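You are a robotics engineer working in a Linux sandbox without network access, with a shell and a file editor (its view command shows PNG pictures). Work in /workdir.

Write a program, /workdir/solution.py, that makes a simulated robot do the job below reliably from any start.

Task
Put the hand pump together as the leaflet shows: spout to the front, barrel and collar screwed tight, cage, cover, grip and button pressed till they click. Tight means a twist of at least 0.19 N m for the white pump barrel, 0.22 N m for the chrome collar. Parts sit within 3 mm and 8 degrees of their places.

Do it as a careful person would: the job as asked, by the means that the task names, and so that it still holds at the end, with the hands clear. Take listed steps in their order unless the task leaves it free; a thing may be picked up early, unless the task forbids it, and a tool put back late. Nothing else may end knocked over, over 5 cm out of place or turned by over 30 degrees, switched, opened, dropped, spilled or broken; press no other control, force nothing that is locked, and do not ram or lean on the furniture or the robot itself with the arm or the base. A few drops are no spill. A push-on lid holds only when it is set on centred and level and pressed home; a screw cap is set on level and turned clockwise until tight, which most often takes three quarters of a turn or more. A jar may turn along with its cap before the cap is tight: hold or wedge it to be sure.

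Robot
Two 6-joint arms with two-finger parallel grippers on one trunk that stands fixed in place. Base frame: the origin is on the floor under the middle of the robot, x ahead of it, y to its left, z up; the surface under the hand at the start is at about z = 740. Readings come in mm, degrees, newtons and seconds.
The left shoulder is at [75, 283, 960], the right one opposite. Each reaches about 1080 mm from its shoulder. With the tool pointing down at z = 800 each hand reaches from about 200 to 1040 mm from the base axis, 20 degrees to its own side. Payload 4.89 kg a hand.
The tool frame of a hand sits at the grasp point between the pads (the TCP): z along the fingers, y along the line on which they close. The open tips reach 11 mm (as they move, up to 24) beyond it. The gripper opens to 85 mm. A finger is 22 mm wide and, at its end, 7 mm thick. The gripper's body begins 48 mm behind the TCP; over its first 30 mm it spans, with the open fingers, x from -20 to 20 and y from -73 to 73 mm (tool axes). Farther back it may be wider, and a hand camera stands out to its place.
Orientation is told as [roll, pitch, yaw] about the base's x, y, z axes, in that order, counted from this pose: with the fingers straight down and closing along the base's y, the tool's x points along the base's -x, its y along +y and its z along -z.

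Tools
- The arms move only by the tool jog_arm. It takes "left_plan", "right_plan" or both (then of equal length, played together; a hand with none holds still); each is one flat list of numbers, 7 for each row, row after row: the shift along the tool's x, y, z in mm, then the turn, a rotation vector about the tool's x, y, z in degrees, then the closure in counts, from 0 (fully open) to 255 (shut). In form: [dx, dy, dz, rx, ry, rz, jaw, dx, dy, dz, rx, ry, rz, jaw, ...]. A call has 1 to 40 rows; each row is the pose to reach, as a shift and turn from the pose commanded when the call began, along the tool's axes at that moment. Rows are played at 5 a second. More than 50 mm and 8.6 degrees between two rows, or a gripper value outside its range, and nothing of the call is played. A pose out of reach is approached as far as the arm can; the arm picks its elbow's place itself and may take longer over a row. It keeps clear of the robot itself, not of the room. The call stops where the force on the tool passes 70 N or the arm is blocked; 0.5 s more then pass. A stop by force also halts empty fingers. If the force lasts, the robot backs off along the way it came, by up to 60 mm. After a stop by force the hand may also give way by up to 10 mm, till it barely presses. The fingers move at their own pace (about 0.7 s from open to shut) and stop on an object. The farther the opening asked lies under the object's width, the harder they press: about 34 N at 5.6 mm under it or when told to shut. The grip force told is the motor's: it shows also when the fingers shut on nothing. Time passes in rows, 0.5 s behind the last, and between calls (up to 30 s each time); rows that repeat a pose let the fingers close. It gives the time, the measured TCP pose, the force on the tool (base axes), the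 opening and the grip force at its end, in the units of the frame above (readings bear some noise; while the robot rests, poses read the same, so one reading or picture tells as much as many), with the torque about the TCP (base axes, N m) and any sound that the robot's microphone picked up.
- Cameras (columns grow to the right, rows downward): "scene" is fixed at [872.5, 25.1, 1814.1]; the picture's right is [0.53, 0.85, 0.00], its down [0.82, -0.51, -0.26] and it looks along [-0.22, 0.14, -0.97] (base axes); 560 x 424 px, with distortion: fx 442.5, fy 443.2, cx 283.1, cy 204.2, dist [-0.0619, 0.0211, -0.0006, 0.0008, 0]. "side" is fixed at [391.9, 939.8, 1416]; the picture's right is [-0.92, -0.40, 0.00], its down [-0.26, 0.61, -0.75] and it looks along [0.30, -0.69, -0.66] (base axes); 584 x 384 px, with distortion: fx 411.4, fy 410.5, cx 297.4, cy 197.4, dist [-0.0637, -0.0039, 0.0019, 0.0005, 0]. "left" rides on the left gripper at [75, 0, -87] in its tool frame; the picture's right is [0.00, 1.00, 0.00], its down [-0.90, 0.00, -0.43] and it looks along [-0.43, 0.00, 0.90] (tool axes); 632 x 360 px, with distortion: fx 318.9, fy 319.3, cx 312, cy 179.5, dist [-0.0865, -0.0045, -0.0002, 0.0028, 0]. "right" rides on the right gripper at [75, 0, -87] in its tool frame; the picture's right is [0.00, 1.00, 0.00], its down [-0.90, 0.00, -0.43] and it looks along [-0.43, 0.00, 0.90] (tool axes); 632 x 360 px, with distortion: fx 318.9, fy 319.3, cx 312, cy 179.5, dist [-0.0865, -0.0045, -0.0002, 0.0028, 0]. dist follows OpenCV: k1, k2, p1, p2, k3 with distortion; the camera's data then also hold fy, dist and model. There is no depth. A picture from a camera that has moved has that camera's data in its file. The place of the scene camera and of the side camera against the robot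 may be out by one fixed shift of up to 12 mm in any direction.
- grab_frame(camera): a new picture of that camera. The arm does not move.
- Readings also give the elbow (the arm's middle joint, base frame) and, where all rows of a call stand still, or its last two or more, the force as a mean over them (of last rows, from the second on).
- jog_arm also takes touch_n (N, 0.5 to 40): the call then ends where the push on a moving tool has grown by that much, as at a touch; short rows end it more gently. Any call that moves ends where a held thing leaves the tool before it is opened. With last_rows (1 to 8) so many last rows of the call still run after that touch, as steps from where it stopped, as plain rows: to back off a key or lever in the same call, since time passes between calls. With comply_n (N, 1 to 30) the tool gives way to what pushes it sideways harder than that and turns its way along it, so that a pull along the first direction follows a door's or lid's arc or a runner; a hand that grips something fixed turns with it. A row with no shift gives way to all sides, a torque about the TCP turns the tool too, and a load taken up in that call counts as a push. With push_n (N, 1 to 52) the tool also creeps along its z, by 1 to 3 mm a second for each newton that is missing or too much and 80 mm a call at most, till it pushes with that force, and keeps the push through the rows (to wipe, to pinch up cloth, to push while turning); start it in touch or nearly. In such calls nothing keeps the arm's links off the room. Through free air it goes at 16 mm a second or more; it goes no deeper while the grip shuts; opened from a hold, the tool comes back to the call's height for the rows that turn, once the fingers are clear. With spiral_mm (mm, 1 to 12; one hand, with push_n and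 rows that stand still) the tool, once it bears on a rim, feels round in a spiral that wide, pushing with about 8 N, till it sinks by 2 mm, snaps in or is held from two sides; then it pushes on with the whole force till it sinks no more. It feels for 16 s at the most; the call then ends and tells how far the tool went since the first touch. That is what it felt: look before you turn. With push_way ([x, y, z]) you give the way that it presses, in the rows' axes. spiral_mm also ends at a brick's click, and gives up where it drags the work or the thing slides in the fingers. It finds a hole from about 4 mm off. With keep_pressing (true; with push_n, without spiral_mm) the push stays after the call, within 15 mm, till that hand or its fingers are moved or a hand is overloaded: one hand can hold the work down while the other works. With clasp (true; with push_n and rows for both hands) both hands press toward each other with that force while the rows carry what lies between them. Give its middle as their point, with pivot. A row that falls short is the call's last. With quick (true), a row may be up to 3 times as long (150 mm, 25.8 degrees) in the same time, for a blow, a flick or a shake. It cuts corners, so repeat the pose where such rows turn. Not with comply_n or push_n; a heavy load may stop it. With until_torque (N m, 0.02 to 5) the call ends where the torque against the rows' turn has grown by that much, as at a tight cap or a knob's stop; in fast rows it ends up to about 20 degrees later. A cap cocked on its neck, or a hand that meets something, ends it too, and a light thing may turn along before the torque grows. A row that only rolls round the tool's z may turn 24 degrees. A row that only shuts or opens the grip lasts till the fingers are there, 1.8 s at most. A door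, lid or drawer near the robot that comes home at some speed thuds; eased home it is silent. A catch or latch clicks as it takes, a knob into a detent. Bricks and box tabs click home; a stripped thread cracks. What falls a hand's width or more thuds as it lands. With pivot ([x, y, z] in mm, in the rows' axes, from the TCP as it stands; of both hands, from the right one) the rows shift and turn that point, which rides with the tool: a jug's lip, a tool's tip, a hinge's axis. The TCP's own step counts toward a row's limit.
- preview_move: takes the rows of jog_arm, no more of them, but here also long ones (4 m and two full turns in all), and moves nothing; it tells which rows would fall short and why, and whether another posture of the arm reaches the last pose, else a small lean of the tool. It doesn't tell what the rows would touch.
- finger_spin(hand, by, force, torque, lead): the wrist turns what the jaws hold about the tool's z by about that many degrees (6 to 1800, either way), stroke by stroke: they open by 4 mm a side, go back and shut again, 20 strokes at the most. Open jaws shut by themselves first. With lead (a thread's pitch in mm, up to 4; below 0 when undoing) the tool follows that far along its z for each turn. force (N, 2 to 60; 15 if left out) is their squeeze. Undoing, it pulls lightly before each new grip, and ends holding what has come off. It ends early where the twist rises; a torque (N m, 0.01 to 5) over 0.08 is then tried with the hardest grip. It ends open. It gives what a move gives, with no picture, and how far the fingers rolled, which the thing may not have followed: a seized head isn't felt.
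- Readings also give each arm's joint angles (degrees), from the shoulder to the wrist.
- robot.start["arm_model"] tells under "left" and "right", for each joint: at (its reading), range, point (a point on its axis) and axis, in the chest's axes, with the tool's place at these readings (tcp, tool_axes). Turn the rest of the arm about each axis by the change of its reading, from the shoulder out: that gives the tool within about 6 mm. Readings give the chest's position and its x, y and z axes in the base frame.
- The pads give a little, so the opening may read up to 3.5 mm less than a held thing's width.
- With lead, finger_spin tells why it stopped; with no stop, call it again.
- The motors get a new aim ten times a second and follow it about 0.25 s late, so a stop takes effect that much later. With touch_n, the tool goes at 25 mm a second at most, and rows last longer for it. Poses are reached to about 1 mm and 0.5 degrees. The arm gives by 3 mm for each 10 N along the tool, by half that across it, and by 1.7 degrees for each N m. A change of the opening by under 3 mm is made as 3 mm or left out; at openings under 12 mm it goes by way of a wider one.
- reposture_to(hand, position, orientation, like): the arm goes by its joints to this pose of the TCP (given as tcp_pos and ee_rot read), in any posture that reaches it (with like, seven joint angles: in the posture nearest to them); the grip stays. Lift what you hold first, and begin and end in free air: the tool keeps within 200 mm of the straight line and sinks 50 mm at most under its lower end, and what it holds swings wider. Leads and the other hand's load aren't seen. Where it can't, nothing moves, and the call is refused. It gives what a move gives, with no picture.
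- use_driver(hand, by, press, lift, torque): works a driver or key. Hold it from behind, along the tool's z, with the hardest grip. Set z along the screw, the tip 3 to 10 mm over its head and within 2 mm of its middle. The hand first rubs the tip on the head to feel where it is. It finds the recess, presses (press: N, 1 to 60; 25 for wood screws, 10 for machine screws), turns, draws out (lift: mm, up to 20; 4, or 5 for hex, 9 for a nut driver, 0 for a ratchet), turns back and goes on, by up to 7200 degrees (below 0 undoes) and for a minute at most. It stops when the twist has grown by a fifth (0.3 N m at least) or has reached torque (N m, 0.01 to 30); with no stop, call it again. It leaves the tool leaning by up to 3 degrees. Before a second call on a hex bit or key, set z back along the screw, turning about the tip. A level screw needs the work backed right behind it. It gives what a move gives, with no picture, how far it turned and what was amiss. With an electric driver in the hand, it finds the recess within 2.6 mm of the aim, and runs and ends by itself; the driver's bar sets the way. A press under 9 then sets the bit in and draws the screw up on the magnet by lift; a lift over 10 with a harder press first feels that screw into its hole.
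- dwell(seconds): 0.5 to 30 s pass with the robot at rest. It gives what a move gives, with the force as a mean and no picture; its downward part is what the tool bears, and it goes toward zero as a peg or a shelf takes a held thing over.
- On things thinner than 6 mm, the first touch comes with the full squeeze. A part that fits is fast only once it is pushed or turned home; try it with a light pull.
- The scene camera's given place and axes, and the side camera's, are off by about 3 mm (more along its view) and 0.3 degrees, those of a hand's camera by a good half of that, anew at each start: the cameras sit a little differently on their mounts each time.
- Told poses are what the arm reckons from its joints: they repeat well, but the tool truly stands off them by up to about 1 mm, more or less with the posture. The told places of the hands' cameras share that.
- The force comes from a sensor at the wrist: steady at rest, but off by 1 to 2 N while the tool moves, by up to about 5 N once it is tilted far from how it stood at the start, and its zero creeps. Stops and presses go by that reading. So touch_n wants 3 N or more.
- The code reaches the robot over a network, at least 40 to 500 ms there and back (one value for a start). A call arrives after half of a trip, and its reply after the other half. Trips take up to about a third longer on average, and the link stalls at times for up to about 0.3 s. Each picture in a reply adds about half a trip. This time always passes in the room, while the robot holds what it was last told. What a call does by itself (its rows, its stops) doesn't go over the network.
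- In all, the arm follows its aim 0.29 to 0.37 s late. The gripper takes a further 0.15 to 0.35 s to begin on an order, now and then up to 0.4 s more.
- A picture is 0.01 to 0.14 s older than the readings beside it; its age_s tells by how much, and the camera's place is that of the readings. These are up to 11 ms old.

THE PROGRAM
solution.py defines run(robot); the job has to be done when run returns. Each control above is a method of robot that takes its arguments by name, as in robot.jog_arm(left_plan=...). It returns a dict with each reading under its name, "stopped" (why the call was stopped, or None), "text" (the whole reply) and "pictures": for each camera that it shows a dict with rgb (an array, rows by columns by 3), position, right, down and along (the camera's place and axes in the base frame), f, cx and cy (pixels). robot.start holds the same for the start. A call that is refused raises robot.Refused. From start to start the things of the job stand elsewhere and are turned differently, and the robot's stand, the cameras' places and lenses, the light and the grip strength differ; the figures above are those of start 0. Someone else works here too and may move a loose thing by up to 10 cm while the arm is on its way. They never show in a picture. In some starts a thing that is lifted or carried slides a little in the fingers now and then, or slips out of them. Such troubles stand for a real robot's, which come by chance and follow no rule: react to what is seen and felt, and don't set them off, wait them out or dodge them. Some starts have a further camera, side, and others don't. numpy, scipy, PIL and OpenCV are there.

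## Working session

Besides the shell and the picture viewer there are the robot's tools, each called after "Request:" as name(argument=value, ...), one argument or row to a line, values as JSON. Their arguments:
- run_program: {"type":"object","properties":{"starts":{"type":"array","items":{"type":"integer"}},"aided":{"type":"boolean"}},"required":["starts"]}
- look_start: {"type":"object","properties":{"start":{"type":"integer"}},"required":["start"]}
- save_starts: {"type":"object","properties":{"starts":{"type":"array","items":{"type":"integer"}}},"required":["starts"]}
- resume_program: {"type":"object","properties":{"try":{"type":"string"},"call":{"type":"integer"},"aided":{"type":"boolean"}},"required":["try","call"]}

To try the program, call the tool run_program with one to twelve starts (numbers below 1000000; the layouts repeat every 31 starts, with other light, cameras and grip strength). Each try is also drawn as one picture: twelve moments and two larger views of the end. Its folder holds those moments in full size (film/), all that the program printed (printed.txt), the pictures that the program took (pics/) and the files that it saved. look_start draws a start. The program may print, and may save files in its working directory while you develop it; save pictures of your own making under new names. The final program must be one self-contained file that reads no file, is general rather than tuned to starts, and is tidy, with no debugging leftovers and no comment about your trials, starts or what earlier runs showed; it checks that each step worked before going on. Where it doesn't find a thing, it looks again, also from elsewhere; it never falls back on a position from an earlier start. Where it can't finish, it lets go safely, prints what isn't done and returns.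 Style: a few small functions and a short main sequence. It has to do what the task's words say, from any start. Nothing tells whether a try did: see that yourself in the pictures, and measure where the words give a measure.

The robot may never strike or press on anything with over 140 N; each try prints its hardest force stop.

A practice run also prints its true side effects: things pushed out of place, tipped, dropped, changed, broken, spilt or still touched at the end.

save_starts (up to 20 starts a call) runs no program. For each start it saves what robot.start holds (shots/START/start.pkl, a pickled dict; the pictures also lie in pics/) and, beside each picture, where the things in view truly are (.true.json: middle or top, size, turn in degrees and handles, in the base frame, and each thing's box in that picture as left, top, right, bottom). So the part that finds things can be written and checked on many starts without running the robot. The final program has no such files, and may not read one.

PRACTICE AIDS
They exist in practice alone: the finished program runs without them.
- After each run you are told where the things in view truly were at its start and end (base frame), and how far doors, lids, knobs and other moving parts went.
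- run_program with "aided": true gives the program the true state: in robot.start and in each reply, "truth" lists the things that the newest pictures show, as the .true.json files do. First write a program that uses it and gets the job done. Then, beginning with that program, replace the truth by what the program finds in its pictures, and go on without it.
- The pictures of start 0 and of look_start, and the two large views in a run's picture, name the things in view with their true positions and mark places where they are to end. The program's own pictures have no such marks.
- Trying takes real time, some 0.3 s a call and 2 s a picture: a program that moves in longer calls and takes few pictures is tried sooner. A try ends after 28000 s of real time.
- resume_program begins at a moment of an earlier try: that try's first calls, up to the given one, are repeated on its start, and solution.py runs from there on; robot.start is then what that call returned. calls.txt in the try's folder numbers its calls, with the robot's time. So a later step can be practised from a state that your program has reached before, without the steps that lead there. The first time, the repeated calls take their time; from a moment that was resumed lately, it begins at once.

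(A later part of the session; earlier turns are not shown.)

```bash
cd /workdir; cat src/d_find.py src/e_room.py
```

```text
# ---------------------------------------------------------------- finding things

CELL = 2.0
AREA = np.stack(np.meshgrid(np.arange(480, 1200, CELL), np.arange(-420, 820, CELL), indexing="ij"), -1)


def share(views, points, colour):
    """The share of the views that show a colour at each point, and how many show the point."""
    labels = np.array([view.colours(points) for view in views])
    seen = np.sum(labels != UNSEEN, 0)
    return np.sum(labels == colour, 0) / np.maximum(seen, 1), seen


def level(xy, z):
    return np.concatenate([xy, np.broadcast_to(z, xy.shape[:-1])[..., None]], -1)


def patches(mask, least):
    """The cells of each connected patch of a map, largest first."""
    index = cv2.connectedComponents(mask.astype(np.uint8))[1]
    sizes = np.bincount(index.ravel())
    return [index == i for i in np.argsort(-sizes) if i and sizes[i] * CELL ** 2 >= least]


def opened(mask, cells):
    return cv2.morphologyEx(mask.astype(np.uint8), cv2.MORPH_OPEN, np.ones((cells, cells))) > 0


def depth(mask):
    """How far each cell lies inside a region of the map."""
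    return CELL * cv2.distanceTransform(mask.astype(np.uint8), cv2.DIST_L2, 5)


def grown(mask, by):
    return depth(~mask) <= by


def peaks(scores, area, count):
    """The highest scores of a map that lie well apart, and their places."""
    for _ in range(count):
        _, score, _, (j, i) = cv2.minMaxLoc(scores)
        cv2.circle(scores, (j, i), 12, -1e4, -1)
        yield score, area[i, j]


def rectangle(cells):
    """The pose (on the table) and half sizes of the rectangle round some cells of the map."""
    middle, size, yaw = cv2.minAreaRect(AREA[cells].astype(np.float32))
    quarters = round(yaw / 90)
    return pose([*middle, TABLE], about("z", yaw - 90 * quarters)), np.roll(size, quarters) / 2


def find_boards(views):
    """The pose of the draining board, and the rectangles of the other boards."""
    teal = share(views, level(AREA, TABLE + 8), BOARD_COLOUR)[0] > 0.6
    boards = sorted(map(rectangle, patches(opened(teal, 4), 6000)), key=lambda r: abs(r[0][1, 3]) - 2 * r[1].min())
    if not boards or boards[0][1].min() < 100:
        raise Trouble("the draining board is not in sight")
    return fit(BOARD, boards[0][0], views, (20, 20, 0.01, 0.01, 0.01, 5), (6, 4, 3, 2)), boards[1:]


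def find_table(views):
    """The rectangle of the wooden table top."""
    points, votes, seen = level(AREA, TABLE), 0, 0
    for view in views:
        uv = view.project(points)
        labels = sample(view.seen, uv, cv2.INTER_NEAREST, UNSEEN)
        wooden = (labels == WOOD) & (sample(view.hue, uv)[..., 0] - view.camera.tint[0] > 0.41)
        votes, seen = votes + (wooden | (labels == BOARD_COLOUR)), seen + (labels != UNSEEN)
    top = cv2.morphologyEx(opened(votes > 0.6 * seen, 3).astype(np.uint8), cv2.MORPH_CLOSE, np.ones((3, 3)))
    tops = patches(opened(top, 9), 1e4)
    if not tops:
        raise Trouble("the table is not in sight")
    return rectangle(tops[0])


def best_match(poses, inside, outside, views, colour):
    """How well each pose has the colour on its inside points and not on its outside points."""
    on, seen = share(views, carry(poses, np.vstack([inside, outside])), colour)
    on, seen, n = on ** 2, seen > 0, len(inside)
    return on[:, :n].sum(1) / (seen[:, :n].sum(1) + 0.05 * n) - on[:, n:].sum(1) / (seen[:, n:].sum(1) + 1)


def find_leaflet(views):
    face = [(0.7 * z, y, z) for y in np.linspace(-205, 205, 9) for z in (8, 25, 60, 110)]
    front = [(x, y, 0) for y in np.linspace(-205, 205, 12) for x in (-4, -12)]
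    sides = [(x, y, 0) for x in (4, 20) for y in (215, 225)] + [(x, -y, 0) for x in (10, 40, 80) for y in (215, 225, 250)]
    T = pose([870, 420, TABLE])
    for span, yaws in (((160, 260), range(-6, 7, 3)), ((12, 40), range(-4, 5, 2)), ((4, 8), (-1, 0, 1))):
        options = grid(np.linspace(-1, 1, 33) * span[0], np.linspace(-1, 1, 17) * span[1], yaws)
        poses = T @ pose(options * [1, 1, 0], about("z", options[:, 2]))
        T = poses[np.argmax(best_match(poses, face, front + sides, views, GREY))]
    return fit(LEAFLET, T, views, (6, 6, 0.01, 0.01, 0.01, 2), (8, 6, 4, 3, 2))


class Slices:
    """Level cuts through the room, coloured by what the views agree on; rests maps a height to the cells searched there."""

    def __init__(self, views, rests):
        x, y, long, wide = cv2.boundingRect(grown(np.any(list(rests.values()), 0), 50).astype(np.uint8))
        window = np.s_[y:y + wide, x:x + long]
        self.area, self.rests = AREA[window], {lift: cells[window] for lift, cells in rests.items() if cells.any()}
        self.labels = functools.cache(lambda z: np.array([view.colours(level(self.area, TABLE + z)) for view in views]))
        self.share = functools.cache(self.share)

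    def share(self, colour, z):
        labels = self.labels(z)
        return ((np.sum(labels == colour, 0) + 0.03) / (np.sum(labels != UNSEEN, 0) + 0.1)).astype(np.float32) ** 2

    def matches(self, shape, rotations, colour, count):
        """The poses at which the footprint of a shape fits the colour best, at the height where it is widest."""
        span = CELL * np.arange(-(shape.radius // CELL) - 4, shape.radius // CELL + 5)
        middle = foot_drop(shape, rotations[0]) + rotations[0, 2] @ shape.middle
        heights = np.arange(2 * middle - 1, 0, -3)
        cuts = shape.distance((grid(heights, span, span)[:, [1, 2, 0]] - middle * UP) @ rotations[0] + shape.middle)
        cuts = cuts.reshape(len(heights), len(span), -1).astype(np.float32)
        footprint, centre, options = cuts.min(0), (len(span) // 2,) * 2, []
        z = heights[np.argmax(np.sum(cuts[:, abs(footprint) < 1] < 1.5, 1))]
        for R in rotations:
            yaw = departure(pose(UP, R), pose(UP, rotations[0]))[5]
            turned = cv2.warpAffine(footprint, cv2.getRotationMatrix2D(centre, yaw, 1), footprint.shape, borderValue=9)
            inside, beside = turned < 0, abs(turned - 4) < 2
            kernel = (inside / inside.sum() - beside / beside.sum()).astype(np.float32)
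            for lift, cells in self.rests.items():
                scores = cv2.filter2D(self.share(colour, 4 * round((z + lift) / 4)), -1, kernel) * cells
                options += [(score, level(xy, TABLE + lift + middle), R) for score, xy in peaks(scores, self.area, count)]
        kept = []
        for score, place, R in sorted(options, key=lambda option: -option[0]):
            if score > 0.12 and all(norm(place - other) > 20 or np.trace(R.T @ held) < 1 for other, held in kept):
                kept.append((place, R))
        return [pose(place - R @ shape.middle, R) for place, R in kept[:count]]


def find_base(views, allowed):
    """The pose of the pump's base: where the views have edges on its block's outline and on the rims of its neck."""
    contrasts, cells = [view.contrast() for view in views], grid(*[CELL * np.arange(-40, 41)] * 2)
    scores = 0
    for z, shape in ((20, BLOCK), (50, NECK), (60, NECK), (64, NECK)):
        uvs = [view.project(level(AREA, TABLE + z)) for view in views]
        seen = sum(sample(view.seen, uv, cv2.INTER_NEAREST, UNSEEN) != UNSEEN for view, uv in zip(views, uvs))
        edges = sum(sample(contrast, uv) for contrast, uv in zip(contrasts, uvs)) / (seen + 0.3)
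        away = abs(shape.distance(level(cells, z - 3))).reshape(81, 81)
        on, off = away < 1.2, abs(away - 5) < 1.2
        scores = scores + cv2.filter2D(edges.astype(np.float32), -1, (on / on.sum() - 0.7 * off / off.sum())) * allowed
    found = []
    for _, xy in peaks(scores, AREA, 5):
        near = nearest(views, level(xy, TABLE))
        for yaw in (-5, 0, 5):
            T = fit(BASE, pose(level(xy, TABLE), about("z", yaw)), near, (10, 10, 0.01, 0.01, 0.01, 10), (6, 4, 3, 2))
            found.append((edge_support(BLOCK, T, near) + edge_support(NECK, T, near), T))
    score, T = max(found, key=lambda candidate: candidate[0])
    if score < 0.6:
        raise Trouble("the pump's base is not in sight")
    return T


def nearest(views, point, count=4):
    """The views that show the place round a point best."""
    around = point + grid((-20, 0, 20), (-20, 0, 20), (0, 20))
    worth = [np.mean(view.colours(around) != UNSEEN) ** 2 / view.scale(point) ** 2 for view in views]
    return [views[i] for i in np.argsort(worth)[::-1][:count] if worth[i] > 0] or views[:1]


def on_side(part):
    """The two ways in which a part lies on its side with its top toward x. The spout's arm slopes down to the ground."""
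    return about("y", {BARREL: 99.0, PLUNGER: 94.7}.get(part, 90.0)) @ about("z", [-78.5, 78.5] if part is SPOUT else [0.0, 180])


def attitudes(part):
    """The ways in which a part can rest on a level top, as stacks of rotations that differ in yaw only."""
    yaws = about("z", np.arange(0, 360, 10.0 if part.shape.radius > 40 else 22.5))
    if part is SPOUT:
        return [yaws @ R for R in (np.eye(3), *on_side(part), about("y", 186.0))]
    if part in (BALL, GASKET, SEAL):
        return [yaws[:1]]
    return [yaws[:1], yaws @ on_side(part)[0]] + [yaws[:1] @ about("x", 180.0)] * (part is not PLUNGER)


def foot_drop(shape, R):
    """How far the lowest point of a turned shape lies under its origin."""
    return -np.min(shape.corners @ R[2])


def surroundings(shape, T, view):
    """Points that show just beside a shape, and farther round it."""
    eye = into(T, view.frame[:3, 3])
    span = np.linspace(-1, 1, 45) * (1.2 * shape.radius + 14)
    across = np.stack(np.meshgrid(span, span), -1).reshape(-1, 2) @ view.frame[:3, :2].T @ T[:3, :3]
    P = shape.middle + unit(shape.middle - eye) * shape.radius + across
    rim, near = shape.blocks(P, eye, -1.5), shape.blocks(P, eye, -5)
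    return carry(T, P[near & ~rim]), carry(T, P[~near])


def faces(part, T, view):
    """The points of a part that show: those lit from above, those that mirror the ground, and those in a hollow."""
    (points, normals), eye = part.coloured.skin, into(T, view.frame[:3, 3])
    sight = unit(points - eye)
    facing = -np.sum(sight * normals, 1)
    shows = ~part.shape.blocks(points, eye) & (facing > np.linspace(0.1, 0.9, len(points)))
    out = sight + 2 * facing[:, None] * normals if part.shade is CHROME else normals
    hollow, rise = part.shape.blocks(points + 0.3 * normals, points + 100 * out) & (part.shade is CHROME), out @ T[2, :3]
    return [carry(T, points[shows & kind]) for kind in (~hollow & (rise > 0.4), ~hollow & (rise < -0.3), hollow)]


def likeness(part, T, views):
    """How much a part at a pose looks like what the views show there: above 0 if it does."""
    on, beside, shades, bore = [], [], [], []
    for view in views:
        top, mirror, hollow = faces(part, T, view)
        near, far = surroundings(part.coloured, T, view)
        for tally, labels in ((on, view.colours(top)), (beside, view.colours(np.vstack([near, mirror])))):
            tally.append(labels[labels != UNSEEN] == part.colour)
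        lit, far = top[view.colours(top) == part.colour], far[view.colours(far) <= WOOD]
        if len(lit) > 3 and len(far) > 3:
            ground = np.median(view.lightness(far) + 0.27 * (view.colours(far) == WOOD))
            shades.append(np.median(view.lightness(lit)) - ground)
            if part.shade is CHROME:
                bore += [sign * (view.lightness(P) < ground - 1.1) for sign, P in ((-1, top), (-1, mirror), (1, hollow))]
    on, beside, bore = (np.concatenate(tally + [np.zeros(5)]).mean() for tally in (on, beside, bore))
    shade = np.median(shades) if shades else np.mean(part.shade)
    off_shade = max(part.shade[0] - shade, shade - part.shade[1], 0)
    return edge_support(part.shape, T, views) + on - beside + 2 * bore - off_shade - 0.8


def candidates(parts, views, rests, count):
    """Poses at which the views may show the parts, with the weight of the evidence."""
    slices, found = Slices(views, rests), []
    for part in parts:
        for rotations in attitudes(part):
            for T in slices.matches(part.coloured, rotations, part.colour, count):
                near = nearest(views, carry(T, part.shape.middle))
                T = fit(part.shape, T, near, (4, 4, 2, 10, 10, 10), (7, 5, 3, 2, 2))
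                length = len(part.shape.outline(into(T, near[0].frame[:3, 3]), 1.0)[0])
                found.append((likeness(part, T, near) * length ** 0.25 + 0.1 * (tilt(T) < 45), part, T))
    return found


def overlap(part, T, other, U):
    return other.shape.distance(into(U, carry(T, part.shape.skin[0]))).min() < -2


def assign(found, least):
    """Gives each part its best pose that no better candidate has taken."""
    chosen = {}
    for score, part, T in sorted(found, key=lambda option: -option[0]):
        if score > least and part not in chosen and not any(overlap(part, T, *other) for other in chosen.items()):
            chosen[part] = T
    return chosen


def rested(part, xy, R, lift):
    """The pose of a turned part with its middle over a place and its lowest point on a top."""
    return pose(level(xy - R[:2] @ part.shape.middle, TABLE + lift + foot_drop(part.shape, R)), R)


def settle(part, T, views):
    """Refines the pose of a part, and lays it level on a top where it is nearly so."""
    free = fit(part.shape, T, views, (3, 3, 3, 10, 10, 10), (4, 3, 2, 2))
    off = min((tilt(free) - tilt(turns[0]) for turns in attitudes(part)), key=abs)
    T = nudge(free, np.r_[0, 0, 0, off * unit(np.cross(free[:3, 2], UP))], carry(free, part.shape.middle))
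    low = T[2, 3] - foot_drop(part.shape, T[:3, :3]) - TABLE
    drop = min(low - np.array([0, 8, 16, 20]), key=abs) * (low < 24)
    T = fit(part.shape, shifted(T, -drop * UP), views, (2, 2, 0.01 if low < 24 else 2, 0.001, 0.001, 5), (3, 2))
    slight = np.radians(abs(off)) * part.shape.radius < 2.5 + 0.02 * part.shape.radius
    return T if slight or part is BALL or edge_support(part.shape, T, views) > 0.9 * edge_support(part.shape, free, views) else free


def stances(part, T, lifts):
    """The ways in which a part may stand, lie or lean on some tops at about the place of a pose."""
    xy, turns = carry(T, part.shape.middle)[:2], list(about("z", [0.0, -3, 3, -6, 6]) @ T[:3, :3])
    if part is BARREL or part.shape.radius < 40:
        turns += list(np.concatenate(attitudes(part)))
    if part is not BALL and part.shape.height < 25:
        for lean in (14.0, 30.0) if part is GASKET else (25.0,):
            turns += list(about("z", np.arange(0, 360, 30.0)) @ about("y", lean))
    return [rested(part, xy, R, lift) for R in turns for lift in lifts]


def examine(part, T, views, lifts):
    """How well close views show a part at about a pose, and its true pose there."""
    shifts, rough = grid(np.arange(-6, 6.1, 1.2), np.arange(-6, 6.1, 1.2), [0]), []
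    for U in stances(part, T, lifts):
        scores = sum(view.overlay(part.shape, U, shifts) for view in views)
        U = shifted(U, shifts[scores.argmax()])
        rough.append((scores.max() / len(views) + likeness(part, U, views), U))
    options = [settle(part, U, views) for _, U in sorted(rough, key=lambda option: -option[0])[:8]] + [settle(part, T, views)]
    return max(((likeness(part, U, views) + 0.05 * (tilt(U) < 0.1), U) for U in options), key=lambda option: option[0])


def lettering(T, views):
    """How much darker than the rest of the button's top its two lines of print show, at the turn where they show best."""
    strips = level(grid((0, -5, 5, -9.5, 9.5), (-1, 0, 1), np.arange(-6, 7)) @ [[1, 0], [1, 0], [0, 1]], BUTTON.shape.height)
    points = carry(T @ pose([0, 0, 0], about("z", np.arange(0, 180, 10.0))), strips).reshape(18, 5, -1, 3)
    return np.mean([view.lightness(points).mean(2) @ [0.72, -0.5, -0.5, 0.14, 0.14] for view in views], 0).max()


def end_marks(part, T, views):
    """Above 0 if the views that face a part's ends show there what they should: the mouth of a bore, or print."""
    marks = 0
    for z, way, body in ((0, -1, part.shape.bodies[0]), (part.shape.height, 1, part.shape.bodies[-1])):
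        facing = [view for view in views if angle(view.frame[:3, 3] - carry(T, z * UP), way * T[:3, 2]) < 60]
        if facing and body.inner:
            marks += edge_support(Shape(Tube(0, body.inner, z, z + 0.01)), T, facing) - 0.25
        if facing and part is BUTTON and way > 0:
            marks += lettering(T, facing) - 0.06
    return marks


def right_way(part, T, views, way):
    """A pose, or the same end for end: as the marks on the ends say, or else with the top the way that is expected."""
    ends = T, T @ pose(part.shape.height * UP, about("x", 180.0))
    return max(ends, key=lambda U: end_marks(part, U, views) + 0.01 * U[:3, 2] @ way) if part in DRUMS else T


# ---------------------------------------------------------------- the room

class Room:
    """What stands where."""

    def __init__(self):
        self.base = self.board = self.leaflet = self.table = self.tops = None
        self.fixtures, self.parts, self.fitted = [], {}, []
        self.false_leads, self.failed_grasps = [], []
        self.laid = {}  # the poses in which parts were set down
        self.catches = 0  # those heard to snap in, less those heard to pop out

    def furnish(self, views):
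        """Finds the table and what stands on it besides the pump's parts."""
        board, others = find_boards(views)
        table, half = find_table(views)
        self.leaflet = find_leaflet(views)
        self.table = np.all(abs(into(table, level(AREA, TABLE))[..., :2]) < half + 2, -1)
        self.fixtures = [(Shape(box((half[0] + 5, half[0] + 200), (-900, 900), (0, 900))), table), (LEAFLET, self.leaflet)]
        for T, (x, y) in others:
            self.table &= ((AREA[..., 1] - T[1, 3]) * np.sign(board[1, 3] - T[1, 3]) > y + 3) | (abs(AREA[..., 0] - T[0, 3]) > x + 15)
            self.fixtures.append((Shape(box((-x, x), (-y, y), (0, 8)), box((20 - x, x - 20), (20 - y, y - 20), (8, 55))), T))
        if self.base is None:
            self.base, board = calibrate([BASE, BOARD], [find_base(views, self.table), board], views, (4, 3, 2, 2))
        self.board = board
        self.fixtures += [(BOARD, board)] + [(shape, board @ pose(at)) for shape, at in NESTS]
        self.tops = 8 * sum(self.distance(level(AREA, TABLE + z), 1, PARTS) < 0 for z in (6, 14))

    def study(self, views):
        """Notes what stands where, from views of the whole table."""
        for view in views:
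            view.label()
        self.furnish(views)
        views = [self.hide(view) for view in views]
        self.parts = {part: self.parts[part] for part in self.fitted}
        for count, least in ((3, 0.6), (6, 0)):
            self.parts.update(self.search([part for part in PARTS if part not in self.parts], views, self.table, count, least))

    def hide(self, view):
        """Leaves the leaflet and the pump out of a view's colours."""
        if self.base is not None:
            pump = [(NUT, self.base), (NECK, self.base)] + [(part.shape, self.parts[part]) for part in self.fitted]
            for shape, T in [(LEAFLET, self.leaflet)] + pump:
                view.seen[view.cover(shape, T, 3)] = UNSEEN
        return view

    def distance(self, P, horizon, without=()):
        """How far points are from the nearest thing, up to a horizon."""
        flat = P.reshape(-1, 3)
        nearest, low, high = np.minimum(flat[:, 2] - TABLE, horizon), flat.min(0), flat.max(0)
        things = self.fixtures + [(BASE, self.base)] * (self.base is not None)
        for shape, T in things + [(part.shape, T) for part, T in self.parts.items() if part not in without]:
            corners = carry(T, shape.corners)
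            least, most = corners.min(0) - horizon - 1, corners.max(0) + horizon + 1
            if np.all(least < high) and np.all(most > low):
                near = np.all((flat > least) & (flat < most), 1)
                nearest[near] = np.minimum(nearest[near], shape.distance(into(T, flat[near])))
        return nearest.reshape(P.shape[:-1])

    def search(self, parts, views, region, count, least=0.6):
        """The poses of those of the parts that the views show in a region, off the places of the others."""
        region = region & self.table
        for other, T in self.parts.items():
            if other not in parts:
                region[region] = other.shape.distance(into(T, level(AREA[region], carry(T, other.shape.middle)[2]))) > 2
        rests = {lift: region & grown(self.tops == lift, 12) for lift in (0, 8, 16)}
        found = candidates(parts, views, rests, count) if parts and region.any() else []
        return assign([(score - self.doubt(part, T), part, T) for score, part, T in found], least)

    def doubt(self, part, T):
        """How much it speaks against a pose that a close look has failed to find the part there."""
        return 0.5 * sum(other is part and norm(carry(T, part.shape.middle) - place) < 20 for other, place in self.false_leads)

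    def around(self, part, radius):
        return norm(AREA - carry(self.parts[part], part.coloured.middle)[:2]) < radius

    def inspect(self, part, views):
        """Whether close views show a part about where it was; notes its pose if so."""
        lifts = np.unique(self.tops[self.around(part, part.shape.radius + 4)])
        guesses = [self.parts[part], *self.search([part], views, self.around(part, 25), 2).values()]
        score, T = max((examine(part, T, views, lifts) for T in guesses), key=lambda option: option[0])
        twin = {BUSH: BUTTON, BUTTON: BUSH}.get(part)
        if twin in self.loose() and examine(twin, T, views, lifts)[0] > max(score, 0.3):
            self.parts[part], self.parts[twin] = self.parts[twin], T
            return False
        if score > 0.25:
            self.parts[part] = right_way(part, T, views, self.laid.get(part, T)[:3, 2])
        else:
            self.false_leads.append((part, carry(self.parts[part], part.shape.middle)))
        return score > 0.25

    def review(self, views):
        """Follows loose parts that the views show to have left their places."""
        for part in self.loose():
            T = self.parts[part]
            near = [view for view in views if np.all(view.colours(carry(T, part.shape.corners)) != UNSEEN)]
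            if near and likeness(part, T, near) < -0.3:
                self.parts.update(self.search([part], views, self.around(part, 125), 3, 1.5))

    def loose(self):
        return [part for part in self.parts if part not in self.fitted]

    def top(self, T):
        """The height over the table of the lowest top round a place."""
        return self.tops[norm(AREA - T[:2, 3]) < 40].min(initial=8)

    def home(self, part):
        """The pose of a part in the finished pump."""
        T = shifted(self.base, part.seat * UP)
        if part in (VALVE, COVER):
            T[:2, 3] = carry(self.parts[SPOUT], [SPOUT_SEAT, 0, 0])[:2]
        return T @ pose([0, 0, 0], about("z", 180.3 * (part is SPOUT)))

    def standoff(self, part):
        """How high a part stands over its place on the pump; infinite if it is elsewhere."""
        off = self.parts.get(part, np.eye(4))[:3, 3] - self.home(part)[:3, 3]
        return off[2] if norm(off[:2]) < 12 and off[2] > -10 else np.inf

    def threaded(self, part):
        return part.twist and self.standoff(part) < part.proud

    def latched(self, part):
        """Whether all the catches up to that of a part are in."""
        return self.catches >= sum(other.clicks for other in PARTS[:PARTS.index(part) + 1])

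    def drop(self, part):
        """Notes that a part has fallen onto the table from where it was."""
        self.laid.pop(part, None)
        self.parts[part] = rested(part, carry(self.parts[part], part.shape.middle)[:2], np.eye(3), 0)

    def entry(self, part):
        """The height of the top of the pump over which a part has to go."""
        home = self.home(part)
        under = [other for other in self.fitted if norm(self.parts[other][:2, 3] - home[:2, 3]) < 10]
        return max([self.parts[other][2, 3] + other.shape.height for other in under] + [home[2, 3] + 8])

    def crowded(self, xy):
        """Whether the finished pump would leave the hand no room over some places."""
        spout = self.home(SPOUT)
        return SPOUT.shape.distance(into(spout, level(xy, spout[2, 3] + 10))) < 58

    def spots(self, part, arms):
        """Free level places that the arms reach, for setting a part down, best first."""
        taken = np.any([self.distance(level(AREA, TABLE + self.tops + z), 1, [part]) < 0.9 for z in (2, 12, 24)], 0)
        free = np.maximum(*[depth(self.table & ~taken & (self.tops == lift)) for lift in (0, 8)])
        worth = np.minimum(free - 0.6 * part.shape.radius, 45) - 1e3 * (free < 0.6 * part.shape.radius + 8)
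        across = (AREA[..., 1] > self.base[1, 3]) != (self.parts[part][1, 3] > self.base[1, 3])
        worth -= 1e3 * grown(self.crowded(AREA), 10) + norm(AREA - self.parts[part][:2, 3]) / 20 + 2 * len(self.fitted) * across
        for arm in arms:
            worth -= np.abs(norm(AREA - arm.pan[:2]) - 680) ** 2 / 1200 + 1e3 * (norm(AREA - arm.pan[:2]) > 880)
        worth += np.minimum(self.distance(level(AREA, TABLE + 90), 90, [part]), 90) / 4
        found = peaks(worth, level(AREA, TABLE + self.tops), 8)
        return np.reshape([spot for score, spot in found if score > -500], (-1, 3))
```

```bash
cd /workdir; cat src/f_arm.py src/g_plan.py
```

```text
# ---------------------------------------------------------------- the arms

OPEN, UPPER_ARM, FOREARM = 85.0, 425.0, 392.2
HAND = np.array([(0, 0, -88, 44), (0, 0, -135, 45), (0, 0, -185, 48), (75, 0, -87, 32), (45, 0, -112, 32)], float)


@functools.cache
def finger_points(width):
    bodies = fingers(width).bodies
    return np.vstack([b.corners for b in bodies]
                     + [line for k, b in enumerate(bodies) for line, _ in b.outline(None, 5 if k < 2 else 18, ())])


class Arm:
    """An arm: aim is the pose it was told, tool the pose it reads, and load the part it holds with its pose in the tool."""

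    def __init__(self, robot, side, room):
        self.robot, self.side, self.room, self.camera = robot, side, room, Camera()
        self.sign = 1 if side == "left" else -1
        self.pan = np.array([60.0, 420.0 * self.sign, robot.start["chest position"][2]])
        self.rest = pose([520, 540 * self.sign, 1060], DOWN)
        self.opening, self.load, self.clicked, self.other = OPEN, None, False, None
        self.read(robot.start)
        self.aim = self.tool

    def read(self, reply):
        rotation = Rotation.from_euler("xyz", reply[self.side + "_ee_rot"], degrees=True).as_matrix()
        self.tool = pose(reply[self.side + "_tcp_pos"], rotation @ DOWN)
        self.width, self.stopped = reply[self.side + "_grip_width"], reply["stopped"] or ""
        self.squeeze, self.twist = reply[self.side + "_grasp_force"], reply[self.side + "_ft_torque"][2]
        self.holds = self.width > 2 and self.squeeze > 3
        heard = reply["text"].partition("heard:")[2].partition("\n")[0]
        self.clicked |= "snap" in heard or "click" in heard
        self.room.catches += heard.count("snap") + heard.count("click") - heard.count("pop")

    def order(self, control, **arguments):
        try:
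            self.read(control(**arguments))
        except self.robot.Refused as refusal:
            raise Trouble(f"the robot refused: {refusal}") from None

    def wrist(self, position, axis):
        """The direction from which the last joint counts, and the places of the wrist's three joints."""
        last = position - 242 * axis
        x, y = np.moveaxis((last - self.pan)[..., :2], -1, 0)
        heading = np.arctan2(y, x) + self.sign * np.arcsin(np.minimum(134 / np.hypot(x, y), 1))
        side = np.stack([-np.sin(heading), np.cos(heading), 0 * heading], -1)
        zero = unit(np.cross(side, axis))
        return zero, np.stack([last, last + 99.7 * zero, last + 99.7 * zero + 134 * self.sign * side], -2)

    def spin(self, T):
        """The angle of the last joint."""
        zero = self.wrist(T[..., :3, 3], T[..., :3, 2])[0]
        return np.degrees(np.arctan2(-np.sum(zero * T[..., :3, 1], -1), np.sum(zero * T[..., :3, 0], -1)))

    def reach(self, T):
        """How much reach is left at a pose; below 0 if the arm can't get there."""
        left = UPPER_ARM + FOREARM - 5 - norm(self.wrist(T[..., :3, 3], T[..., :3, 2])[1][..., 2, :] - self.pan)
        return np.where((abs(self.spin(T)) < 169) & (tilt(T) > 123), left, -1)

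    def balls(self, T):
        """The middles and radii of balls round the hand's body, the wrist and the forearm."""
        joints = self.wrist(T[..., :3, 3], T[..., :3, 2])[1]
        back, far = unit(self.pan - joints[..., 2:, :]), norm(self.pan - joints[..., 2:, :])[..., None]
        cosine = np.clip((far ** 2 + FOREARM ** 2 - UPPER_ARM ** 2) / (2 * FOREARM * far), -1, 1)
        way = cosine * back + np.sqrt(1 - cosine ** 2) * unit(UP - back * back[..., 2:])
        forearm = joints[..., 2:, :] + np.arange(0, 211, 70)[:, None] * way
        return np.concatenate([carry(T, HAND[:, :3]), joints[..., :2, :], forearm], -2), np.r_[HAND[:, 3], 55, 55, [72] * 4]

    def clearance(self, T, width, without=(), horizon=8):
        """How far the arm and its load stay from the room at a stack of poses."""
        points = finger_points(round(width))
        if self.load:
            part, held = self.load
            points, without = np.vstack([points, carry(held, part.shape.skin[0][:120])]), [part]
        middles, radii = self.balls(T)
        body = self.room.distance(middles, radii.max() + horizon, without) - radii
        return np.minimum(self.room.distance(carry(T, points), horizon, without).min(-1), body.min(-1))

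    def leg(self, a, b, fineness=1):
        """Poses a row apart from a to b, with the last joint turning the way that its range allows."""
        def between(t):
            position, axis = (np.outer(1 - t, a[:3, k]) + np.outer(t, b[:3, k]) for k in (3, 2))
            axis, spin = unit(axis), np.radians(np.interp(t, (0, 1), (self.spin(a), self.spin(b))))[:, None]
            zero = self.wrist(position, axis)[0]
            x = np.cos(spin) * zero + np.sin(spin) * np.cross(axis, zero)
            return pose(position, np.stack([x, np.cross(axis, x), axis], -1))

        rough = Rotation.from_matrix(between(np.linspace(0, 1, 13))[:, :3, :3])
        turned = 12 * np.degrees((rough[1:] * rough[:-1].inv()).magnitude().max())
        stride = 46 if not self.load else 9 if self.load[0] is BALL else 18
        rows = int(max(norm(b[:3, 3] - a[:3, 3]) / stride, turned / 7.8)) + 1
        return between(np.linspace(0, 1, rows * fineness + 1)[1:])

    def raised(self, T, height, pull):
        """A pose lifted to a height and drawn in toward the shoulder, as far as asked or as its reach needs."""
        inward = unit((self.pan - T[:3, 3]) * [1, 1, 0])
        options = shifted(T, UP * max(height - T[2, 3], 0) + np.outer(np.arange(pull, 300, 10), inward))
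        return options[np.argmax(self.reach(options) > 3)]

    def route(self, goal, width):
        """The shortest way to a pose that keeps off the room: up, across and down."""
        hang = carry(self.load[1], self.load[0].shape.corners)[:, 2].max() if self.load else 0
        heights = TABLE + max(hang, 24) + np.arange(65 if self.load else 115, 330, 25)
        near = norm(goal[:2, 3] - self.aim[:2, 3]) < 45
        best, least = None, np.inf
        for back, height, pull in itertools.product((0, 70), [0] * bool(near) + list(heights), (0, 90)):
            if back and best:
                break
            out, over = backed(self.aim, back), backed(goal, back)
            keys = [self.aim, out, self.raised(out, height, pull), self.raised(over, height, pull), over, goal]
            legs = [(a, b) for a, b in itertools.pairwise(keys) if not np.allclose(a, b)] or [(goal, goal)]
            path = np.concatenate([self.leg(a, b, 2 if self.load else 3) for a, b in legs])
            if len(path) < least and self.reach(path[3:]).min(initial=0) >= 0:
                gaps = self.clearance(path, width, horizon=16)
                cost = len(path) + np.sum(np.maximum(15 - gaps, 0) ** 2) / 6
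                if cost < least and gaps.min() > min(gaps[0], 1.5) - 0.5:
                    best, least = legs, cost
        if best is None:
            raise Trouble(f"there is no free way for the {self.side} arm")
        path = np.concatenate([rows for a, b in best for rows in (self.leg(a, b), b[None])] + [goal[None]])
        return self.lowered(path, width) if self.load else path

    def lowered(self, path, width):
        """A way made to run as low as the room allows, so that the load can't fall far."""
        (part, held), keys = self.load, np.concatenate([self.aim[None], path])
        spare = carry(keys @ held, part.shape.corners)[..., 2].min(1) - TABLE - 45
        sinks = np.minimum.outer(spare.clip(0), np.arange(0, 200, 10))
        options = shifted(keys[:, None], -sinks[..., None] * UP)
        free = (self.clearance(options, width, horizon=20) > 19) & (self.reach(options) > 0)
        lowest = keys[:, 2, 3] - np.max(sinks * np.cumprod(free, 1), 1)
        lowest[[0, -1]] = keys[[0, -1], 2, 3]
        heights = np.max(lowest - 2 * norm(keys[:, None, :2, 3] - keys[:, :2, 3]), 1)
        keys = shifted(keys, np.outer(np.minimum(heights - keys[:, 2, 3], 0), UP))
        low = np.concatenate([self.leg(a, b) for a, b in itertools.pairwise(keys) if not np.allclose(a, b)] + [path[-2:]])
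        gaps = [self.clearance(way, width, horizon=12).min() for way in (low, path)]
        return low if gaps[0] >= gaps[1] - 0.5 else path

    def play(self, path, **options):
        """Runs through poses until they end or the robot stops."""
        while len(path):
            steps = np.linalg.inv(self.aim) @ path[:40]
            turns = Rotation.from_matrix(steps[:, :3, :3]).as_rotvec(degrees=True)
            count = max(1, np.argmin(np.append((norm(turns) < 170) & (norm(np.diff(turns, axis=0, prepend=0)) < 8.5), False)))
            rows = np.c_[steps[:count, :3, 3], turns[:count], np.full(count, np.clip((85.3 - self.opening) / 0.335, 0, 255))]
            self.order(self.robot.jog_arm, **{self.side + "_plan": rows.ravel().tolist()}, **options)
            self.follow(path[count - 1])
            if self.load and ("left the tool" in self.stopped or not self.holds):
                part, held = self.load
                self.room.parts[part], self.load = self.tool @ held, None
                if self.room.standoff(part) == np.inf:
                    self.room.drop(part)
                raise Trouble(f"the {part.name} slipped out of the fingers")
            path = path[:0] if self.stopped else path[count:]

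    def follow(self, goal):
        """Keeps track of the pose that the arm was told, which its readings only scatter round."""
        if "row's line" in self.stopped:
            way = unit(goal[:3, 3] - self.aim[:3, 3])
            goal = pose(self.aim[:3, 3] + way * (way @ (self.tool[:3, 3] - self.aim[:3, 3])), goal[:3, :3])
        off = departure(self.tool, goal)
        adrift = norm(off[:3]) > 2 or norm(off[3:]) > 2 or "now the measured" in self.stopped
        self.aim = self.tool if adrift else nudge(goal, off * (0 if self.stopped else 0.25), goal[:3, 3])

    def travel(self, goal, opening=None):
        """Goes to a pose through free air, once the other arm is out of the way."""
        if goal is not self.rest and norm(self.other.aim[:3, 3] - self.other.rest[:3, 3]) > 10:
            self.other.travel(self.other.rest)
        path = self.route(goal, self.width if opening is None else opening)
        self.opening = self.opening if opening is None else opening
        self.play(path)
        if self.stopped or norm(self.tool[:3, 3] - goal[:3, 3]) > 5:
            raise Trouble(f"the {self.side} arm did not get where it should: {self.stopped}")

    def slide(self, goal, touch=None, step=9.0):
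        """Goes straight to a pose; with a touch force it feels its way, and slowly at the end."""
        way = departure(goal, self.aim)
        length = max(norm(way[:3]), 0.1)
        stride = min(15 if self.load else 30, 7 * length / (norm(way[3:]) + 0.1))
        marks = np.r_[0:8:2.5, 10:length:step] if touch else np.r_[0, 0:length:stride]
        path = np.array([nudge(self.aim, way * (1 - mark / length), self.aim[:3, 3]) for mark in marks[marks < length][::-1]])
        self.play(path, **({"touch_n": touch} if touch else {}))

    def feel(self, goal, least, touch=5, step=3.5):
        """Feels its way toward a pose; a touch more than the least distance short of it is made sure of."""
        for _ in range(3):
            before = self.tool
            self.slide(goal, touch, step)
            if norm(self.tool[:3, 3] - goal[:3, 3]) < least or norm(self.tool[:3, 3] - before[:3, 3]) < 1.5:
                break

    def grip(self, opening):
        self.opening = opening
        self.play(self.aim[None])

    def take(self, opening):
        """Shuts the fingers and waits for them to come to rest, which takes a while on rubber."""
        for _ in range(7):
            width, squeeze = self.width, self.squeeze
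            self.grip(opening)
            if abs(self.width - width) < 0.5 and abs(self.squeeze - squeeze) < 2.5:
                break

    def look(self):
        picture = self.robot.grab_frame(camera=self.side)["pictures"][self.side]
        return self.room.hide(View(picture, self.camera, self.tool, self.width))


# ---------------------------------------------------------------- planning

HOVER, LIFT = 50.0, 35.0


def vantage(arm, point, part, views=(), back=70):
    """A tool pose from which the camera sees a point well, and otherwise than the views so far; None if there is none."""
    options = grid(range(0, 360, 15), (0, 12, 24, 36, 46), (back, back + 30, back + 70))
    R = turn(np.outer(options[:, 1], np.cross(unit((point - arm.pan) * [1, 1, 0]), UP))) @ about("z", options[:, 0]) @ DOWN
    T = pose(point - options[:, 2:] * R[:, :, 2], R)
    eyes = carry(T, CAMERA[None, :3, 3])[:, 0]
    cost = abs(arm.spin(T) - arm.spin(arm.aim)) / 120 + abs(arm.spin(T)) / 300 + options[:, 1] / 30 + options[:, 2] / 50
    cost += np.maximum(angle(eyes - point, UP) - 35, 0) / 10
    for view in views:
        cost += np.maximum(43 - angle(eyes - point, view.frame[:3, 3] - point), 0) / 6
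    sights = point + np.linspace(0.15, 0.8, 14)[:, None, None] * (eyes - point)
    cost += np.maximum(12 - arm.room.distance(sights, 12, [part]).min(0), 0) / 4
    cost[(arm.reach(T) < 8) | (arm.clearance(T, OPEN, horizon=20) < 18)] = np.inf
    return T[cost.argmin()] if cost.min() < np.inf else None


def grasp_poses(part, lean, height, aside, deep):
    """Tool poses in a part's frame that take its axis at a height, so far beside the pads' middle and behind their tips."""
    R = about("y", lean) @ DOWN
    return pose(np.outer(height, UP) - aside[:, None] * R[:, :, 0] + (deep - tip_reach(part.width))[:, None] * R[:, :, 2], R)


def wall_grasps():
    """The soft gasket is pinched by its wall with a corner of the pads, since their whole width could wedge in it."""
    lean = np.array([-20.0, 20, -30, 30])
    side, none = np.sign(lean), np.zeros(4)
    G = shifted(grasp_poses(GASKET, lean, none + GASKET.tips, -11 * side, none), np.c_[4 * side, none + GASKET_WALL, none])
    return G, 1 - abs(lean) / 200


def fitting_grasps(part):
    """The grasps along its axis with which a part goes onto the pump, and their merits."""
    if part is GASKET:
        return wall_grasps()
    higher, aside = grid((0, 1.2, 2.5, 4, 7), (0, -3.5, 3.5, -7, 7)).T
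    higher, aside = (values[part.tips + higher < part.hold[1] - 2] for values in (higher, aside))
    return grasp_poses(part, 0 * aside, part.tips + higher, aside, 0 * aside), 1 - 0.1 * higher - 0.05 * abs(aside)


@functools.cache
def moving_grasps(part):
    """Grasps from all sides that hold a part well enough to move it, and their merits."""
    if part is GASKET:
        return wall_grasps()
    low, high = part.hold
    heights = np.linspace(low, high, 2 + int((high - low) / 14) + 1)[1:-1]
    options = grid(np.arange(-180, 180, 7.5), heights, (-8, -4, 0, 4, 8), (0.5, 1.5, 2.5, 3.5, 4.5, 6, 8, 10, 13, 17))
    G = grasp_poses(part, *options.T)
    line = carry(np.linalg.inv(G), np.outer(np.linspace(low, high, 25)[1::2], UP))
    inside = np.minimum(11 - abs(line[..., 0]), tip_reach(part.width) - line[..., 2])
    merit = np.minimum(np.clip(inside / 3.5, 0, 1).mean(1) * (high - low) / min(high - low, 14), 1)
    merit -= abs(options[:, 1] - part.shape.middle[2]) / 200 + abs(options[:, 2]) / 150
    G, merit = G[merit > 0.15], merit[merit > 0.15]
    points = finger_points(round(part.width + 4))[::2]
    free = np.concatenate([part.shape.distance(carry(some, points)).min(1) for some in np.array_split(G, 40)]) > 0.5
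    return G[free], merit[free]


def ease(arm, part, T, opening):
    """How easily the hand gets to a stack of poses and away again: 0 at best."""
    around = np.stack([T, backed(T, 3), backed(T, 20), backed(T, HOVER), shifted(T, LIFT * UP)])
    reach = arm.reach(around).min(0)
    score = np.full(len(T), -np.inf)
    if np.any(reach > 6):
        T, around, reach, within = T[reach > 6], around[:, reach > 6], reach[reach > 6], reach > 6
        gaps = arm.clearance(around, opening, [part], 4)
        score[within] = np.where(gaps.min(0) < 0.1, -np.inf, -0.2 * np.maximum(3 - gaps[1:].min(0), 0))
        score[within] -= (180 - tilt(T)) / 120 + abs(arm.spin(T)) / 900 + np.maximum(25 - reach, 0) / 100
    return score


def opening_for(part):
    return part.width + 11


def plan(arm, part, grasps, places, worth):
    """The best way to take a part from where it lies to one of the places.

    Gives the grasp for taking it, the same grasp as it counts at the place (a round part may turn), and the place.
    """
    G, merit = grasps
    tips = grid((-11, 11), (-part.width / 2 - 7, part.width / 2 + 7), [tip_reach(part.width)])
    floor = TABLE + 8 * ((places[0, 2, 3] - foot_drop(part.shape, places[0, :3, :3]) - TABLE + 1) // 8)
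    if part is not SPOUT:
        usable = (tilt(places[0] @ G) > 124) & (carry(places[0] @ G, tips)[..., 2].min(1) > floor + 0.2)
        G, merit = G[usable], merit[usable]
    T, rolls = arm.room.parts[part], pose([0, 0, 0], about("z", np.arange(0, 360, 15.0)))
    turned = (rolls[:, None] @ G).reshape(-1, 4, 4)
    there, tools = turned if part is SPOUT else np.tile(G, (len(rolls), 1, 1)), T @ turned
    merit = np.tile(merit, len(rolls))
    for failed in arm.room.failed_grasps:
        merit = merit - 0.3 * (norm((tools - failed)[:, :3, :3].reshape(-1, 9)) < 0.5)
    rough = merit - (360 - tilt(tools) - tilt(places[0] @ there)) / 120 + np.random.default_rng(0).uniform(0, 0.25, len(merit))
    rough[(arm.reach(tools) < 8) | (tilt(places[0] @ there) < 124)] = -np.inf
    rough[carry(tools, tips)[..., 2].min(1) < TABLE + arm.room.top(T)] = -np.inf
    order = np.argsort(-rough)[:np.sum(rough > -np.inf)]
    best = (-np.inf, None)
    for batch in np.split(order[:2400], range(300, min(len(order), 2400), 300)):
        if len(batch) and best[1] is None:
            score = merit[batch] + ease(arm, part, tools[batch], opening_for(part))
            score[part.shape.distance(carry(turned[batch], finger_points(round(opening_for(part))))).min(1) < 2.5] = -np.inf
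            for k in np.argsort(-score)[:24]:
                if score[k] > best[0]:
                    total = score[k] + worth + ease(arm, part, places @ there[batch[k]], opening_for(part))
                    if total.max() > best[0]:
                        best = (total.max(), (turned[batch[k]], there[batch[k]], places[total.argmax()]))
    return best


def resting_places(part, spots, upright, shoulder):
    """Stacks of poses for a part at the spots, upright or lying with its top toward a shoulder, and their worth."""
    yaws = np.arange(0, 360, 30.0) if upright else np.arange(-100, 101, 25.0)
    toward = np.degrees(np.arctan2(*(shoulder - spots)[:, 1::-1].T))
    worth = -np.add.outer(0.03 * np.arange(len(spots)), abs(yaws) / 300 * (not upright)).ravel()
    for R in [np.eye(3)] if upright else on_side(part):
        turns = about("z", np.add.outer(toward, yaws)) @ R
        for fall in (0,) if upright else (0, 5):
            middle = spots[:, None] + UP * (foot_drop(part.shape, R) + R[2] @ part.shape.middle + fall)
            yield pose(middle - turns @ part.shape.middle, turns).reshape(-1, 4, 4), worth - fall / 20


def plan_move(arms, part):
    """How to bring a part upright into the left arm's reach, or else a step nearer to that: arm, grasps and place."""
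    for upright in (True, False):
        for arm in arms:
            if norm(arm.room.parts[part][:2, 3] - arm.pan[:2]) < 1120:
                spots = arm.room.spots(part, {arms[0], arm})
                options = [plan(arm, part, moving_grasps(part), *places)
                           for places in resting_places(part, spots, upright, arms[0].pan) if len(spots)]
                yield from [(score - 2 * (not upright), arm, way) for score, way in options if way]
```

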